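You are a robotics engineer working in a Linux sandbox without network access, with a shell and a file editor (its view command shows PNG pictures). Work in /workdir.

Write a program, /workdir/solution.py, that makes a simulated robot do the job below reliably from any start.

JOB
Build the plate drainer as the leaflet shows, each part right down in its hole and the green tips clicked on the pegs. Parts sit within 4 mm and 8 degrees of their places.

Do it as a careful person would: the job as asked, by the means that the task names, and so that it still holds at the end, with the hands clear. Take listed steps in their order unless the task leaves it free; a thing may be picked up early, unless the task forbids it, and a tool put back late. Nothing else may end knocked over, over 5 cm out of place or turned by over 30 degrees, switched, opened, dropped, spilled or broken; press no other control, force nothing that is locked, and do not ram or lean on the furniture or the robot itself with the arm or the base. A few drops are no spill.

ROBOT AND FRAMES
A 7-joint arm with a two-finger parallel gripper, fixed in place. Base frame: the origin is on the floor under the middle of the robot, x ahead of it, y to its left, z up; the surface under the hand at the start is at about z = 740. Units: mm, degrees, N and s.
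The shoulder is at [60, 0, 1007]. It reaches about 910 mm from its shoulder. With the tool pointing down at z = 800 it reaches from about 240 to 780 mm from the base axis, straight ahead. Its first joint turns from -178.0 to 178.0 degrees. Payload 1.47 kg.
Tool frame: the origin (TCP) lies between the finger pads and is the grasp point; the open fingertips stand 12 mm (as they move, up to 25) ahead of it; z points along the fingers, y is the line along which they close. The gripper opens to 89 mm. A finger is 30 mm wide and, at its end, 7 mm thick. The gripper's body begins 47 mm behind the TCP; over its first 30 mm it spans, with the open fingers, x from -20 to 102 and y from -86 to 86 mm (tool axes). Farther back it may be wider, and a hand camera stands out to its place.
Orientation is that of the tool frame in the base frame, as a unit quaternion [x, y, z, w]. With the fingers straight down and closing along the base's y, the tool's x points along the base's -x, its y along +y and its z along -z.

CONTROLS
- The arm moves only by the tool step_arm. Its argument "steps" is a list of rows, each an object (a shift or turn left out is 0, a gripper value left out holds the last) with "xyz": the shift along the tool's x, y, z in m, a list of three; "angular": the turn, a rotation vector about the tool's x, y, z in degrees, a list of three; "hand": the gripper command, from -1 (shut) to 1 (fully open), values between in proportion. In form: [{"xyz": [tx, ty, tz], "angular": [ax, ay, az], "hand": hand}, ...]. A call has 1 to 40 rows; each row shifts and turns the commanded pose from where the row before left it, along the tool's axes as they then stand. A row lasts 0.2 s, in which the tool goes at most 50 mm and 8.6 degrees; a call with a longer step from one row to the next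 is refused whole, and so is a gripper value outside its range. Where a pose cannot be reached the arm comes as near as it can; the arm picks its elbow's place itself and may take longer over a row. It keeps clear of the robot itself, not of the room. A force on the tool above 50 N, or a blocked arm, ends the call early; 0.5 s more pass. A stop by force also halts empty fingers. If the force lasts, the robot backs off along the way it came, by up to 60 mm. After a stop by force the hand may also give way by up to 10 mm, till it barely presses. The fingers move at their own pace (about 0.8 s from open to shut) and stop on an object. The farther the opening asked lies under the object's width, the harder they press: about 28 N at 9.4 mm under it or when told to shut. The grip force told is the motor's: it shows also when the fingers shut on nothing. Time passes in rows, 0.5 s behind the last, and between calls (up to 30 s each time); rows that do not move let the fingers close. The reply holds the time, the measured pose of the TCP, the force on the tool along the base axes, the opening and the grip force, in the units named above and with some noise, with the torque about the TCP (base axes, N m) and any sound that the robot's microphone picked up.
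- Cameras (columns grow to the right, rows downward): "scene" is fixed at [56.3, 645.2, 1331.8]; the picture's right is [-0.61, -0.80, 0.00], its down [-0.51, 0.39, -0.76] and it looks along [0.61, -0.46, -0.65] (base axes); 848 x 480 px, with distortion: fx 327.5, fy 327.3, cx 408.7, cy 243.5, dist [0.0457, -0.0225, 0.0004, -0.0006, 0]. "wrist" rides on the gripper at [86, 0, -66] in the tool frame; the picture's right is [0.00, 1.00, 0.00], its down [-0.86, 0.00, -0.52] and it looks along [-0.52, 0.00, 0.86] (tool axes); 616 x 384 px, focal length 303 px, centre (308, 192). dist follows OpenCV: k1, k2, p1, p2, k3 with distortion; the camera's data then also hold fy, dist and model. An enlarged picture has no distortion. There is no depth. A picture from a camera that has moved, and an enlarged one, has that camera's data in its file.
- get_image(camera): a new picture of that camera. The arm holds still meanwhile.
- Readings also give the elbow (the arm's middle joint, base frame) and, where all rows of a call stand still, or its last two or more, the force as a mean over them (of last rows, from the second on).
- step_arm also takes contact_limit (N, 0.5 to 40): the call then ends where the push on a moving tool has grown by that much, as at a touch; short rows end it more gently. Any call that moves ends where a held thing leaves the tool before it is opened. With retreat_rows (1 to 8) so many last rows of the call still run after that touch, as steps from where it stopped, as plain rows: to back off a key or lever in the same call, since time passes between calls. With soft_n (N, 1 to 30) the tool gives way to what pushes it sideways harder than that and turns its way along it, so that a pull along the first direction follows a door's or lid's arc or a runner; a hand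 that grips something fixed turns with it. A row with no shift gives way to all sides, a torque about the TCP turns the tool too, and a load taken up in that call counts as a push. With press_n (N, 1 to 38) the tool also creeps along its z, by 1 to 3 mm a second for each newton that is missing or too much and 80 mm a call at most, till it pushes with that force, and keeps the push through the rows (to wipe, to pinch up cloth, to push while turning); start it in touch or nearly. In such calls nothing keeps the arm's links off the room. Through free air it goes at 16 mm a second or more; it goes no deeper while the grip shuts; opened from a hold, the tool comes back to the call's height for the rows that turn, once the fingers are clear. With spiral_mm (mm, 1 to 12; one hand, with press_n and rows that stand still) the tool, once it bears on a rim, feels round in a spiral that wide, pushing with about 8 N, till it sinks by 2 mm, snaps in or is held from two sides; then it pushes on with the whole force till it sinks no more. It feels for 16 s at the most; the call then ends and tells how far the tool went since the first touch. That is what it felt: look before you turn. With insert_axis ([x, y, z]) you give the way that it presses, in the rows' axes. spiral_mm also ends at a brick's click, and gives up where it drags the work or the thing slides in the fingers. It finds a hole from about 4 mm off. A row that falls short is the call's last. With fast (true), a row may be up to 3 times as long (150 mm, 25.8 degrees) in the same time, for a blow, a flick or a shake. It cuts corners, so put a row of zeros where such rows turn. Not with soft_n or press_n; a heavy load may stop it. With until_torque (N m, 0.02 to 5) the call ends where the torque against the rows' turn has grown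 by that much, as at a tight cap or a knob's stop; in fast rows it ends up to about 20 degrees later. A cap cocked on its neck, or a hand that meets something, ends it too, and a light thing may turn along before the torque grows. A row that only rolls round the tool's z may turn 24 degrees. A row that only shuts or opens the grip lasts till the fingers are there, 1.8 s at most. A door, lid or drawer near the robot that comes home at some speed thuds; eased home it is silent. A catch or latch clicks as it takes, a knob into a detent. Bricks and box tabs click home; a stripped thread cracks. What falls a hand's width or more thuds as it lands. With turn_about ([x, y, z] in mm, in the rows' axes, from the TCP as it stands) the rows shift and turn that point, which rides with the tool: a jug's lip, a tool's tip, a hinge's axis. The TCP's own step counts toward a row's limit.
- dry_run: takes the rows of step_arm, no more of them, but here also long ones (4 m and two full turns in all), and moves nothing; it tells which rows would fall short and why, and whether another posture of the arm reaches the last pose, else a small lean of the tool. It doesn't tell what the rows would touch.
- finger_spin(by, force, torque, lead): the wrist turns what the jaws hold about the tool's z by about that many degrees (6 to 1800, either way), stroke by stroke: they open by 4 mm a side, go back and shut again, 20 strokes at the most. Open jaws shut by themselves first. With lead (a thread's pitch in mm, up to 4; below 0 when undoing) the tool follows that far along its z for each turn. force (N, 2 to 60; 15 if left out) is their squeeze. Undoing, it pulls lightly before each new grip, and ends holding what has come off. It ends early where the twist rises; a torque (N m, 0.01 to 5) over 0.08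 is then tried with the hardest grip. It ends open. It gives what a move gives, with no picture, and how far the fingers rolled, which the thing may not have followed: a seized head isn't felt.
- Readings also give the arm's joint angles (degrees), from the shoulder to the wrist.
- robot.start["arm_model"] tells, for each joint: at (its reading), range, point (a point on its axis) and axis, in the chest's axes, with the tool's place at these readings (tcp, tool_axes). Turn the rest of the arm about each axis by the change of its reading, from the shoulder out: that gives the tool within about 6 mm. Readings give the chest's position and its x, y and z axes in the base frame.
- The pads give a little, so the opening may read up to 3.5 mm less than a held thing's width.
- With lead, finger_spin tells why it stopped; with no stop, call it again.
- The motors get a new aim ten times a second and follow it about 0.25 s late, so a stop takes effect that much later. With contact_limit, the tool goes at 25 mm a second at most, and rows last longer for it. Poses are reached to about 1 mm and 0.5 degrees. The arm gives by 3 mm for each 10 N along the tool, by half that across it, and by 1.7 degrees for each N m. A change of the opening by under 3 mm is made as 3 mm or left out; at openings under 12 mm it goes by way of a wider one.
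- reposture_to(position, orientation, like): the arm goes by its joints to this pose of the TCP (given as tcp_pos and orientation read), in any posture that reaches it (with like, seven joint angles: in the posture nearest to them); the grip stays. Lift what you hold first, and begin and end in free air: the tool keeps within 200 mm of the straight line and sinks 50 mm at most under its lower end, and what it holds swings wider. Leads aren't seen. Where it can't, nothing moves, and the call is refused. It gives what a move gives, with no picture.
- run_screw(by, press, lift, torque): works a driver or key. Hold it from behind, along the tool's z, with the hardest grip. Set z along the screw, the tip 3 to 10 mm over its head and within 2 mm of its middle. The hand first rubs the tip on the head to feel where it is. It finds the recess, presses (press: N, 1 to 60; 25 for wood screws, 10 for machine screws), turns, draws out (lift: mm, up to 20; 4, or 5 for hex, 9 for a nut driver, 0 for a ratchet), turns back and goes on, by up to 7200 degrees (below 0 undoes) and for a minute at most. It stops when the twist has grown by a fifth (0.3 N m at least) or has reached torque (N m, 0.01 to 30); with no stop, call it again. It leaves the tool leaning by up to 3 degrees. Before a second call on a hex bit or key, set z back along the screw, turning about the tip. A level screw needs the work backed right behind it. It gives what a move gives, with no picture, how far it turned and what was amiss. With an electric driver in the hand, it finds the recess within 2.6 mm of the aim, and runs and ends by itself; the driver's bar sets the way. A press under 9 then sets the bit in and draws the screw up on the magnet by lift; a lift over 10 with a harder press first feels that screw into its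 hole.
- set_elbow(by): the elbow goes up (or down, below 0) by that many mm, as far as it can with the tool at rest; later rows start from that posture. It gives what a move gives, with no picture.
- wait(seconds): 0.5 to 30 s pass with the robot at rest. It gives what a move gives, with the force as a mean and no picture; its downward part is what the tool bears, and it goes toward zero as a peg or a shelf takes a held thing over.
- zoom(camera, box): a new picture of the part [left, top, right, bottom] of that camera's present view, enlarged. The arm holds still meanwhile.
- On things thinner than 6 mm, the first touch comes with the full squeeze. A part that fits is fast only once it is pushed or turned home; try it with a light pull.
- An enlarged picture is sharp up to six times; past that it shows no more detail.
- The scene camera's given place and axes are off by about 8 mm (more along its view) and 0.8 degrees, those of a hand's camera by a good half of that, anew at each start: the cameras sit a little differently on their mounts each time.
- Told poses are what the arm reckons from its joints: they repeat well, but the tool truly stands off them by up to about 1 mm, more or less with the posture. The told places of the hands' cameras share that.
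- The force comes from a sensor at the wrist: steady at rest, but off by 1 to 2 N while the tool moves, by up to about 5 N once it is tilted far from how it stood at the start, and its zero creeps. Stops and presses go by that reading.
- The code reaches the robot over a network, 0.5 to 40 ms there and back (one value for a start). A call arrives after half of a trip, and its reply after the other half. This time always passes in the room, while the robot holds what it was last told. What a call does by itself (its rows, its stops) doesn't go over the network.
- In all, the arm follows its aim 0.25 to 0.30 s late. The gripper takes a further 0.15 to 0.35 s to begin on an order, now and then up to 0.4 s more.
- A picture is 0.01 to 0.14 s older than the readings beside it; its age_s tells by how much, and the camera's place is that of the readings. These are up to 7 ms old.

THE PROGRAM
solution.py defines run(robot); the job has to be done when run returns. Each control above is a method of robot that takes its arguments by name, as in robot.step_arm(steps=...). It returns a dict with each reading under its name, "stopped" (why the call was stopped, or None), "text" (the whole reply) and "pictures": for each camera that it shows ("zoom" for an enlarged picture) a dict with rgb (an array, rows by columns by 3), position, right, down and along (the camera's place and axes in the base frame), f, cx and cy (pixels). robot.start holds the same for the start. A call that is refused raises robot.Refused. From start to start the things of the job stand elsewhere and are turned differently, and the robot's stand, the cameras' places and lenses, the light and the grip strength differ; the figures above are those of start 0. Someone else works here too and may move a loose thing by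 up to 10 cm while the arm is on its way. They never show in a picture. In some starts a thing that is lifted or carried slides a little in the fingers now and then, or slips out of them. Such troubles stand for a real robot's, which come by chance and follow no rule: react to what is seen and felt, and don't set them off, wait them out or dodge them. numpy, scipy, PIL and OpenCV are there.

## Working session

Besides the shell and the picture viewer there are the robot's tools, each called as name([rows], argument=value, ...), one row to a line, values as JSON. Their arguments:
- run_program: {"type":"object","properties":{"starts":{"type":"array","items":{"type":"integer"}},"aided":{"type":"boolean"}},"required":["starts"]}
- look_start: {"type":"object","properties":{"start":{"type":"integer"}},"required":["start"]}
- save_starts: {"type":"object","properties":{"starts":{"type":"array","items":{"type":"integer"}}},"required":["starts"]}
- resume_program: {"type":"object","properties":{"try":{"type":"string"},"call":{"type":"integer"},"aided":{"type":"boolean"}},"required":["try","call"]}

Start 0 reads:
t: 0.0
tcp_pos: [438.6, 111.2, 1029.2]
orientation: [0.0, 1.0, 0.0, 0.0]
wrist_force: [0.0, 0.0, 0.0]
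torque: [0.0, 0.0, 0.0]
width: 88.8
gripper_force: 0.0
joint angles: [82.1, -30.9, -53.1, 122.3, -24.8, 78.5, -141.5]
elbow: [84.8, -128.0, 1275.2]
chest position: [0.1, 0.2, 1007.1]
chest axes: [[1.0, 0.0, 0.0], [0.0, 1.0, 0.0], [0.0, 0.0, 1.0]]
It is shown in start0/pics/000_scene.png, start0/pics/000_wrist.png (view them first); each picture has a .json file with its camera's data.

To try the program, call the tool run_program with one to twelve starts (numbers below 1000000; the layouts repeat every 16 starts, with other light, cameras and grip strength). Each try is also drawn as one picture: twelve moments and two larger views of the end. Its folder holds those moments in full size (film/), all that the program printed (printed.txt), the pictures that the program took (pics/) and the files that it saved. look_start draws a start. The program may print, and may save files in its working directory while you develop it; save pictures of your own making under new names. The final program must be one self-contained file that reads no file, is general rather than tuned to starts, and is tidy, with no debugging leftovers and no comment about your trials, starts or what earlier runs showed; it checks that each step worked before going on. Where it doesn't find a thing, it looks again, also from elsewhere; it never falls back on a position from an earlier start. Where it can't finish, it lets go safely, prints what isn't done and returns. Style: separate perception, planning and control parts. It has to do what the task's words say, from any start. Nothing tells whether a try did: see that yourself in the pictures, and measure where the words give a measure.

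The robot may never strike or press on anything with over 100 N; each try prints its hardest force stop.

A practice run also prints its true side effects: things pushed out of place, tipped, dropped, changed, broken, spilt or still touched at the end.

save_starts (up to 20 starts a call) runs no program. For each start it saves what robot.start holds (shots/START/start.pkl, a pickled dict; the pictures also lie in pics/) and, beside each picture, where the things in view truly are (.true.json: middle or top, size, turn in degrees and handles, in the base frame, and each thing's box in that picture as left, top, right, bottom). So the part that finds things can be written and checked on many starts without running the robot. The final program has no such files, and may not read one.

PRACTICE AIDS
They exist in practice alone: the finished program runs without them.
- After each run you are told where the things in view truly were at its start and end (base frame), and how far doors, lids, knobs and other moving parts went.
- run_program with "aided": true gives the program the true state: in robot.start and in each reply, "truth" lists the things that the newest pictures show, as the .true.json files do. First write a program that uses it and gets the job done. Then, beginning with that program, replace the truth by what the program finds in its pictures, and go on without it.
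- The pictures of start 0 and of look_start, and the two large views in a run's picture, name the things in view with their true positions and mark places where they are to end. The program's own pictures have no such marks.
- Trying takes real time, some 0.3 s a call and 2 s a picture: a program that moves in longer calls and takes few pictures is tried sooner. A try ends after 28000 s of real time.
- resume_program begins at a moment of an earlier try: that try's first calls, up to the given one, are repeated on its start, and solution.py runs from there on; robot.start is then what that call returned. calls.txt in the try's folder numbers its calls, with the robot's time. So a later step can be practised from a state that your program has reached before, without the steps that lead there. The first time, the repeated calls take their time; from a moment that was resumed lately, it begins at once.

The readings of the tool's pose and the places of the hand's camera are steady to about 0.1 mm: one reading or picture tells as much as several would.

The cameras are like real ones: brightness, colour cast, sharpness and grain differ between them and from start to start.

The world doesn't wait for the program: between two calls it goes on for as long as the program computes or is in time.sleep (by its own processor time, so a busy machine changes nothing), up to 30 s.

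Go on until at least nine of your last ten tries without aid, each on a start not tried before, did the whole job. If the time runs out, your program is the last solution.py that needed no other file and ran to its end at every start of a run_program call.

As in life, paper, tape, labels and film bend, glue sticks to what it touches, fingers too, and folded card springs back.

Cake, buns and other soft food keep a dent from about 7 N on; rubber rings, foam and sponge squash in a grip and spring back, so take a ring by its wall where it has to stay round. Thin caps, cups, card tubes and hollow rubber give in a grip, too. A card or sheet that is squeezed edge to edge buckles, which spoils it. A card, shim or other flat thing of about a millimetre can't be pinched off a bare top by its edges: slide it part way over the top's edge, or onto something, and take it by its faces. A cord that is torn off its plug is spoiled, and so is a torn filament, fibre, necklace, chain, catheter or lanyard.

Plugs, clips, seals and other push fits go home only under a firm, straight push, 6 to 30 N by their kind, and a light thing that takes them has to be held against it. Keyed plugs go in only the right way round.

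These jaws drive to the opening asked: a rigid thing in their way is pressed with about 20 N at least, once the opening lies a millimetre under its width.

```bash
cd /workdir; ls -laR . | head -50; cat start0/pics/*.json; nproc; free -g; python3 -c "import cv2, numpy, scipy; print(cv2.__version__, numpy.__version__, scipy.__version__)"
```

```text
.:
total 16
drwxr-xr-x  4 agent agent 4096 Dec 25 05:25 .
drwxr-xr-x 22 root  root  4096 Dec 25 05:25 ..
drwxr-xr-x  2 agent agent 4096 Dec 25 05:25 pics
drwxr-xr-x  3 agent agent 4096 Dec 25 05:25 start0

./pics:
total 8
drwxr-xr-x 2 agent agent 4096 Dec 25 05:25 .
drwxr-xr-x 4 agent agent 4096 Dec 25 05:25 ..

./start0:
total 12
drwxr-xr-x 3 agent agent 4096 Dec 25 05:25 .
drwxr-xr-x 4 agent agent 4096 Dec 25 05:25 ..
drwxr-xr-x 2 agent agent 4096 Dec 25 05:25 pics

./start0/pics:
total 900
drwxr-xr-x 2 agent agent   4096 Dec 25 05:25 .
drwxr-xr-x 3 agent agent   4096 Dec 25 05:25 ..
-rw-r--r-- 1 agent agent    273 Jan  1  1970 000_scene.json
-rw-r--r-- 1 agent agent 547475 Jan  1  1970 000_scene.png
-rw-r--r-- 1 agent agent    195 Jan  1  1970 000_wrist.json
-rw-r--r-- 1 agent agent 353021 Jan  1  1970 000_wrist.png
{"position": [56.3, 645.2, 1331.8], "right": [-0.6067, -0.795, 0.0], "down": [-0.5148, 0.3929, -0.762], "along": [0.6057, -0.4623, -0.6476], "f": 327.5, "cx": 408.7, "cy": 243.5, "fy": 327.3, "dist": [0.0457, -0.0225, 0.0004, -0.0006, 0], "model": "radial", "age_s": 0.104}{"position": [352.2, 111.8, 1095.8], "right": [0.0003, 1.0, -0.0001], "down": [0.8551, -0.0003, 0.5185], "along": [0.5185, -0.0003, -0.8551], "f": 303.0, "cx": 308.0, "cy": 192.0, "age_s": 0.038}2
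               total        used        free      shared  buff/cache   available
Mem:               3           0           3           0           0           3
Swap:              0           0           0
4.12.0 2.3.5 1.16.1
```

View /workdir/start0/pics/000_scene.png

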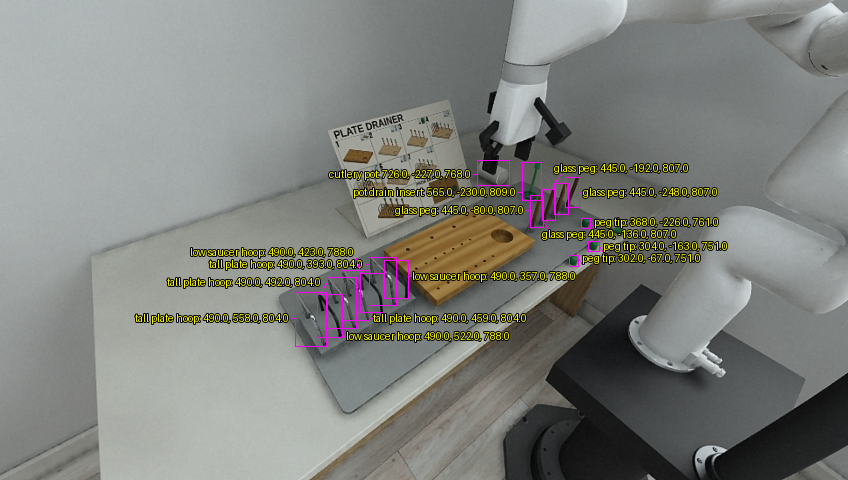

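View /workdir/start0/pics/000_wrist.png

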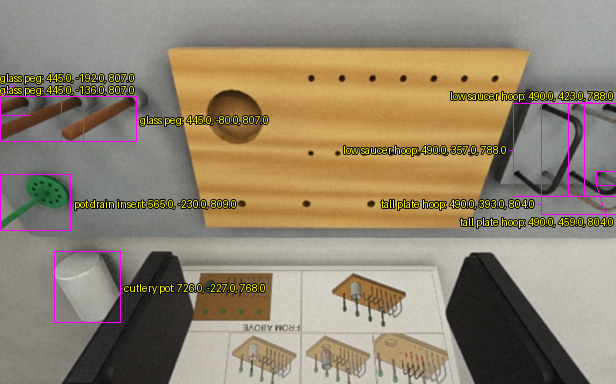

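save_starts(starts=[0,1,2,3,4,5,6,7,8,9,10,11,12,13,14,15])

```text
shots/0: start.pkl, pics/000_scene.true.json, pics/000_wrist.true.json
shots/1: start.pkl, pics/000_scene.true.json, pics/000_wrist.true.json
shots/2: start.pkl, pics/000_scene.true.json, pics/000_wrist.true.json
shots/3: start.pkl, pics/000_scene.true.json, pics/000_wrist.true.json
shots/4: start.pkl, pics/000_scene.true.json, pics/000_wrist.true.json
shots/5: start.pkl, pics/000_scene.true.json, pics/000_wrist.true.json
shots/6: start.pkl, pics/000_scene.true.json, pics/000_wrist.true.json
shots/7: start.pkl, pics/000_scene.true.json, pics/000_wrist.true.json
shots/8: start.pkl, pics/000_scene.true.json, pics/000_wrist.true.json
shots/9: start.pkl, pics/000_scene.true.json, pics/000_wrist.true.json
shots/10: start.pkl, pics/000_scene.true.json, pics/000_wrist.true.json
shots/11: start.pkl, pics/000_scene.true.json, pics/000_wrist.true.json
shots/12: start.pkl, pics/000_scene.true.json, pics/000_wrist.true.json
shots/13: start.pkl, pics/000_scene.true.json, pics/000_wrist.true.json
shots/14: start.pkl, pics/000_scene.true.json, pics/000_wrist.true.json
shots/15: start.pkl, pics/000_scene.true.json, pics/000_wrist.true.json
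```

```bash
cd /workdir; ls -R shots/0; cat shots/0/pics/000_scene.true.json; echo; cat shots/0/pics/000_wrist.true.json; python3 -c "
import pickle
d=pickle.load(open('shots/0/start.pkl','rb'))
for k,v in d.items():
    if k=='pictures':
        for c,p in v.items(): print(c,{a:(b if a!='rgb' else b.shape) for a,b in p.items()})
    else: print(k,v)
"
```

```text
shots/0:
pics
start.pkl

shots/0/pics:
000_scene.json
000_scene.png
000_scene.true.json
000_wrist.json
000_wrist.png
000_wrist.true.json
{"time_s": 0.0, "things": [{"name": "tall plate hoop", "centre": [490.0, 558.0, 804.0], "size": [6.0, 88.0, 109.0], "yaw": -90.0, "tilt": 4, "foot_top_z": [750.0, 859.0], "box": [295, 292, 326, 346]}, {"name": "tall plate hoop", "centre": [490.0, 492.0, 804.0], "size": [6.0, 88.0, 109.0], "yaw": -90.0, "tilt": 4, "foot_top_z": [750.0, 859.0], "box": [327, 277, 356, 328]}, {"name": "tall plate hoop", "centre": [490.0, 459.0, 804.0], "size": [6.0, 88.0, 109.0], "yaw": -90.0, "tilt": 4, "foot_top_z": [750.0, 859.0], "box": [341, 270, 369, 320]}, {"name": "tall plate hoop", "centre": [490.0, 393.0, 804.0], "size": [6.0, 88.0, 109.0], "yaw": -90.0, "tilt": 4, "foot_top_z": [750.0, 859.0], "box": [369, 257, 396, 305]}, {"name": "low saucer hoop", "centre": [490.0, 522.0, 788.0], "size": [6.0, 88.0, 76.0], "yaw": -90.0, "tilt": 0, "foot_top_z": [750.0, 826.0], "box": [317, 294, 342, 337]}, {"name": "low saucer hoop", "centre": [490.0, 423.0, 788.0], "size": [6.0, 88.0, 76.0], "yaw": -90.0, "tilt": 0, "foot_top_z": [750.0, 826.0], "box": [360, 273, 383, 312]}, {"name": "low saucer hoop", "centre": [490.0, 357.0, 788.0], "size": [6.0, 88.0, 76.0], "yaw": -90.0, "tilt": 0, "foot_top_z": [750.0, 826.0], "box": [384, 260, 408, 298]}, {"name": "glass peg", "centre": [445.0, -80.0, 807.0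], "size": [10.0, 10.0, 115.0], "yaw": -90.0, "tilt": 0, "foot_top_z": [750.0, 865.0], "box": [530, 195, 543, 227]}, {"name": "glass peg", "centre": [445.0, -136.0, 807.0], "size": [10.0, 10.0, 115.0], "yaw": -90.0, "tilt": 0, "foot_top_z": [750.0, 865.0], "box": [542, 189, 555, 220]}, {"name": "glass peg", "centre": [445.0, -192.0, 807.0], "size": [10.0, 10.0, 115.0], "yaw": -90.0, "tilt": 0, "foot_top_z": [750.0, 865.0], "box": [554, 183, 568, 214]}, {"name": "glass peg", "centre": [445.0, -248.0, 807.0], "size": [10.0, 10.0, 115.0], "yaw": -90.0, "tilt": 0, "foot_top_z": [750.0, 865.0], "box": [565, 177, 579, 207]}, {"name": "cutlery pot", "centre": [726.0, -227.0, 768.0], "size": [58.0, 58.0, 95.0], "yaw": 90.0, "tilt": 90, "foot_top_z": [734.0, 803.0], "box": [477, 160, 509, 185]}, {"name": "pot drain insert", "centre": [565.0, -230.0, 809.0], "size": [49.0, 49.0, 118.0], "yaw": 33.0, "tilt": 0, "foot_top_z": [750.0, 868.0], "box": [522, 162, 541, 200]}, {"name": "peg tip", "centre": [302.0, -67.0, 751.0], "size": [19.0, 19.0, 22.0], "yaw": -9.0, "tilt": 0, "foot_top_z": [740.0, 761.0], "box": [569, 255, 578, 266]}, {"name": "peg tip", "centre": [304.0, -163.0, 751.0], "size": [19.0, 19.0, 22.0], "yaw": 109.0, "tilt": 0, "foot_top_z": [740.0, 761.0], "box": [588, 241, 599, 251]}, {"name": "peg tip", "centre": [368.0, -226.0, 761.0], "size": [19.0, 19.0, 22.0], "yaw": 91.0, "tilt": 0, "foot_top_z": [750.0, 771.0], "box": [581, 218, 590, 228]}]}
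{"time_s": 0.0, "things": [{"name": "tall plate hoop", "centre": [490.0, 558.0, 804.0], "size": [6.0, 88.0, 109.0], "yaw": -90.0, "tilt": 4, "foot_top_z": [750.0, 859.0]}, {"name": "tall plate hoop", "centre": [490.0, 492.0, 804.0], "size": [6.0, 88.0, 109.0], "yaw": -90.0, "tilt": 4, "foot_top_z": [750.0, 859.0]}, {"name": "tall plate hoop", "centre": [490.0, 459.0, 804.0], "size": [6.0, 88.0, 109.0], "yaw": -90.0, "tilt": 4, "foot_top_z": [750.0, 859.0], "box": [596, 171, 616, 185]}, {"name": "tall plate hoop", "centre": [490.0, 393.0, 804.0], "size": [6.0, 88.0, 109.0], "yaw": -90.0, "tilt": 4, "foot_top_z": [750.0, 859.0], "box": [541, 103, 616, 214]}, {"name": "low saucer hoop", "centre": [490.0, 522.0, 788.0], "size": [6.0, 88.0, 76.0], "yaw": -90.0, "tilt": 0, "foot_top_z": [750.0, 826.0]}, {"name": "low saucer hoop", "centre": [490.0, 423.0, 788.0], "size": [6.0, 88.0, 76.0], "yaw": -90.0, "tilt": 0, "foot_top_z": [750.0, 826.0], "box": [568, 103, 616, 196]}, {"name": "low saucer hoop", "centre": [490.0, 357.0, 788.0], "size": [6.0, 88.0, 76.0], "yaw": -90.0, "tilt": 0, "foot_top_z": [750.0, 826.0], "box": [513, 103, 584, 196]}, {"name": "glass peg", "centre": [445.0, -80.0, 807.0], "size": [10.0, 10.0, 115.0], "yaw": -90.0, "tilt": 0, "foot_top_z": [750.0, 865.0], "box": [61, 96, 136, 141]}, {"name": "glass peg", "centre": [445.0, -136.0, 807.0], "size": [10.0, 10.0, 115.0], "yaw": -90.0, "tilt": 0, "foot_top_z": [750.0, 865.0], "box": [0, 96, 83, 141]}, {"name": "glass peg", "centre": [445.0, -192.0, 807.0], "size": [10.0, 10.0, 115.0], "yaw": -90.0, "tilt": 0, "foot_top_z": [750.0, 865.0], "box": [0, 96, 29, 115]}, {"name": "glass peg", "centre": [445.0, -248.0, 807.0], "size": [10.0, 10.0, 115.0], "yaw": -90.0, "tilt": 0, "foot_top_z": [750.0, 865.0]}, {"name":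 "cutlery pot", "centre": [726.0, -227.0, 768.0], "size": [58.0, 58.0, 95.0], "yaw": 90.0, "tilt": 90, "foot_top_z": [734.0, 803.0], "box": [54, 251, 120, 322]}, {"name": "pot drain insert", "centre": [565.0, -230.0, 809.0], "size": [49.0, 49.0, 118.0], "yaw": 33.0, "tilt": 0, "foot_top_z": [750.0, 868.0], "box": [0, 174, 70, 230]}, {"name": "peg tip", "centre": [302.0, -67.0, 751.0], "size": [19.0, 19.0, 22.0], "yaw": -9.0, "tilt": 0, "foot_top_z": [740.0, 761.0]}, {"name": "peg tip", "centre": [304.0, -163.0, 751.0], "size": [19.0, 19.0, 22.0], "yaw": 109.0, "tilt": 0, "foot_top_z": [740.0, 761.0]}, {"name": "peg tip", "centre": [368.0, -226.0, 761.0], "size": [19.0, 19.0, 22.0], "yaw": 91.0, "tilt": 0, "foot_top_z": [750.0, 771.0]}]}stopped None
text t: 0.0
tcp_pos: [438.6, 111.2, 1029.2]
orientation: [0.0, 1.0, 0.0, 0.0]
wrist_force: [0.0, 0.0, 0.0]
torque: [0.0, 0.0, 0.0]
width: 88.8
gripper_force: 0.0
joint angles: [82.1, -30.9, -53.1, 122.3, -24.8, 78.5, -141.5]
elbow: [84.8, -128.0, 1275.2]
chest position: [0.1, 0.2, 1007.1]
chest axes: [[1.0, 0.0, 0.0], [0.0, 1.0, 0.0], [0.0, 0.0, 1.0]]
t 0.0
tcp_pos [438.6, 111.2, 1029.2]
orientation [0.0, 1.0, 0.0, 0.0]
wrist_force [0.0, 0.0, 0.0]
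torque [0.0, 0.0, 0.0]
width 88.8
gripper_force 0.0
joint angles [82.1, -30.9, -53.1, 122.3, -24.8, 78.5, -141.5]
elbow [84.8, -128.0, 1275.2]
chest position [0.1, 0.2, 1007.1]
chest axes [[1.0, 0.0, 0.0], [0.0, 1.0, 0.0], [0.0, 0.0, 1.0]]
scene {'position': array([  56.3,  645.2, 1331.8]), 'right': array([-0.6067, -0.795 ,  0.    ]), 'down': array([-0.5148,  0.3929, -0.762 ]), 'along': array([ 0.6057, -0.4623, -0.6476]), 'f': 327.5, 'cx': 408.7, 'cy': 243.5, 'fy': 327.3, 'dist': array([ 0.0457, -0.0225,  0.0004, -0.0006,  0.    ]), 'model': 'radial', 'age_s': 0.104, 'rgb': (480, 848, 3)}
wrist {'position': array([ 352.2,  111.8, 1095.8]), 'right': array([ 3.e-04,  1.e+00, -1.e-04]), 'down': array([ 8.551e-01, -3.000e-04,  5.185e-01]), 'along': array([ 5.185e-01, -3.000e-04, -8.551e-01]), 'f': 303.0, 'cx': 308.0, 'cy': 192.0, 'age_s': 0.038, 'rgb': (384, 616, 3)}
arm_model {'at': [82.06, -30.89, -53.14, 122.28, -24.79, 78.53, -141.53], 'range': [[-175.0, 175.0], [-116.0, 118.0], [-175.0, 175.0], [-3.0, 181.0], [-175.0, 175.0], [-95.0, 178.0], [-175.0, 175.0]], 'point': [[60.0, 0.0, 0.0], [60.0, 0.0, 0.0], [39.2, -149.0, 251.4], [84.6, -128.0, 267.6], [378.7, 63.8, 268.8], [378.7, 63.8, 268.8], [438.3, 111.1, 171.8]], 'axis': [[0.0, 0.0, 1.0], [-0.9904, 0.1381, 0.0], [-0.0709, -0.5085, 0.8581], [-0.4992, 0.7629, 0.4108], [0.768, 0.6091, -0.1979], [-0.6214, 0.7835, -0.0002], [0.0008, 0.0004, -1.0]], 'slides': [False, False, False, False, False, False, False], 'tcp': [438.4, 111.1, 22.0], 'tool_axes': [[-1.0, 0.0008, -0.0008], [0.0008, 1.0, 0.0004], [0.0008, 0.0004, -1.0]]}
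```

```bash
cd /workdir; mkdir -p tmp; python3 -c "
import pickle, numpy as np, cv2
for g in range(4):
    rows=[]
    for s in range(4*g,4*g+4):
        d=pickle.load(open(f'shots/{s}/start.pkl','rb'))
        a=d['pictures']['scene']['rgb']; b=d['pictures']['wrist']['rgb']
        print(s,a.shape,b.shape,d['tcp_pos'],d['orientation'],d['joint angles'],d['chest position'],d['pictures']['scene']['position'],d['pictures']['scene']['f'],d['pictures']['wrist']['f'],d['pictures']['wrist']['position'],d['width'])
        bb=np.zeros((480,616,3),np.uint8); bb[:b.shape[0],:b.shape[1]]=b
        aa=np.zeros((480,848,3),np.uint8); aa[:a.shape[0],:a.shape[1]]=a
        rows.append(np.hstack([aa,bb]))
    cv2.imwrite(f'tmp/ov{g}.png',np.vstack(rows)[:,:,::-1])
"
```

```text
0 (480, 848, 3) (384, 616, 3) [438.6, 111.2, 1029.2] [0.0, 1.0, 0.0, 0.0] [82.1, -30.9, -53.1, 122.3, -24.8, 78.5, -141.5] [0.1, 0.2, 1007.1] [  56.3  645.2 1331.8] 327.5 303.0 [ 352.2  111.8 1095.8] 88.8
1 (480, 848, 3) (384, 616, 3) [325.8, 415.1, 1055.7] [0.001, 1.0, 0.0, 0.001] [56.8, 2.6, 0.6, 99.4, -0.1, 78.0, -122.5] [-0.1, -0.1, 1006.9] [ 221.6 -491.6 1332.5] 320.8 303.0 [ 240.   415.2 1122.4] 88.9
2 (480, 848, 3) (384, 616, 3) [158.1, 329.0, 1007.6] [-0.001, 1.0, 0.0, 0.0] [74.2, -26.1, -0.7, 135.2, -0.3, 70.9, -106.3] [-0.1, -0.1, 1007.1] [ 396.2  494.8 1490.3] 306.4 303.0 [  71.7  329.5 1074.2] 88.8
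3 (480, 848, 3) (384, 616, 3) [388.3, -53.3, 1075.4] [0.0, 1.0, 0.0, 0.0] [64.2, -51.2, -45.7, 123.1, -34.1, 96.6, -152.8] [-0.1, 0.1, 1007.1] [ 226.1 -494.4 1332.2] 330.9 303.0 [ 302.7  -53.4 1142.3] 88.8
4 (480, 848, 3) (384, 616, 3) [262.6, 379.3, 1074.5] [0.0, 1.0, 0.001, 0.0] [61.2, -9.6, 0.6, 109.6, 0.1, 79.9, -118.2] [0.1, -0.0, 1007.1] [ 227.7 -494.7 1493.8] 306.3 303.0 [ 176.6  379.6 1141.2] 88.9
5 (480, 848, 3) (384, 616, 3) [452.1, 151.2, 1034.8] [0.0, 1.0, 0.0, 0.0] [91.8, -25.8, -59.1, 116.8, -22.4, 78.1, -139.6] [0.1, -0.0, 1006.9] [  58.  -497.7 1332.2] 324.9 303.0 [ 366.   150.7 1101.7] 88.9
6 (480, 848, 3) (384, 616, 3) [258.6, 286.2, 1083.2] [0.0, 1.0, -0.001, -0.001] [54.9, -25.0, 0.3, 122.0, 0.1, 83.2, -124.9] [-0.1, -0.0, 1007.1] [ 220.1 -493.3 1490.5] 320.4 303.0 [ 172.8  286.9 1150.5] 88.8
7 (480, 848, 3) (384, 616, 3) [365.3, 140.8, 1000.8] [0.0, 1.0, 0.0, 0.0] [65.4, -33.7, -33.3, 136.6, -18.6, 73.4, -137.8] [0.2, -0.0, 1007.0] [ 396.   645.4 1329.9] 371.6 303.0 [ 278.1  140.3 1068. ] 89.0
8 (480, 848, 3) (384, 616, 3) [460.9, 43.6, 1013.5] [0.001, 1.0, 0.0, 0.0] [49.7, -18.7, -38.4, 123.8, -12.1, 71.4, -163.2] [0.1, -0.2, 1006.9] [  51.4  498.2 1488.2] 306.4 303.0 [ 374.6   44.3 1080.5] 88.8
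9 (480, 848, 3) (384, 616, 3) [139.9, 473.2, 1024.2] [0.0, 1.0, 0.0, 0.0] [80.0, 0.3, 0.4, 107.2, 0.0, 72.5, -99.6] [0.0, 0.0, 1007.0] [ 221.6  648.2 1488.3] 349.4 303.0 [  52.9  473.  1090.8] 88.8
10 (480, 848, 3) (384, 616, 3) [231.0, 417.3, 1033.8] [0.001, 1.0, 0.0, 0.0] [65.3, -5.4, 2.4, 112.0, 0.2, 73.4, -112.4] [-0.1, -0.1, 1007.0] [ 401.   648.  1488.3] 346.1 303.0 [ 145.   418.1 1100.6] 88.8
11 (480, 848, 3) (384, 616, 3) [388.8, 46.1, 1084.4] [0.0, 1.0, 0.0, 0.0] [76.6, -47.2, -43.6, 122.1, -30.5, 95.1, -139.3] [0.1, 0.1, 1007.1] [  57.   502.1 1331. ] 306.4 303.0 [ 303.2   46.4 1151.3] 88.8
12 (480, 848, 3) (384, 616, 3) [228.3, 281.7, 1085.1] [0.0, 1.0, 0.0, 0.0] [58.1, -29.0, 0.8, 124.7, 0.4, 84.3, -121.3] [0.1, 0.1, 1006.8] [  57.2 -496.1 1492. ] 373.0 303.0 [ 142.4  281.8 1151.5] 88.8
13 (480, 848, 3) (384, 616, 3) [383.8, -76.7, 1068.5] [0.0, 1.0, 0.0, 0.0] [-78.8, -45.9, 43.5, 124.9, 29.7, 91.7, 135.5] [-0.0, 0.1, 1007.1] [  51.1  643.1 1490.7] 389.1 303.0 [ 296.8  -76.9 1135.4] 88.9
14 (480, 848, 3) (384, 616, 3) [77.0, 436.9, 1000.4] [0.001, 1.0, 0.0, -0.001] [87.5, -7.3, 0.2, 119.4, 0.1, 67.9, -92.2] [-0.0, -0.2, 1006.9] [ 395.2  647.3 1489.6] 351.4 303.0 [  -9.9  437.3 1067.7] 88.9
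15 (480, 848, 3) (384, 616, 3) [334.6, 164.7, 1010.2] [-0.001, 1.0, 0.0, -0.001] [53.2, -32.8, -18.0, 138.0, -10.0, 73.7, -139.4] [0.2, 0.0, 1006.9] [ 402.1  646.6 1488.8] 315.0 303.0 [ 247.6  165.3 1077.4] 88.7
```

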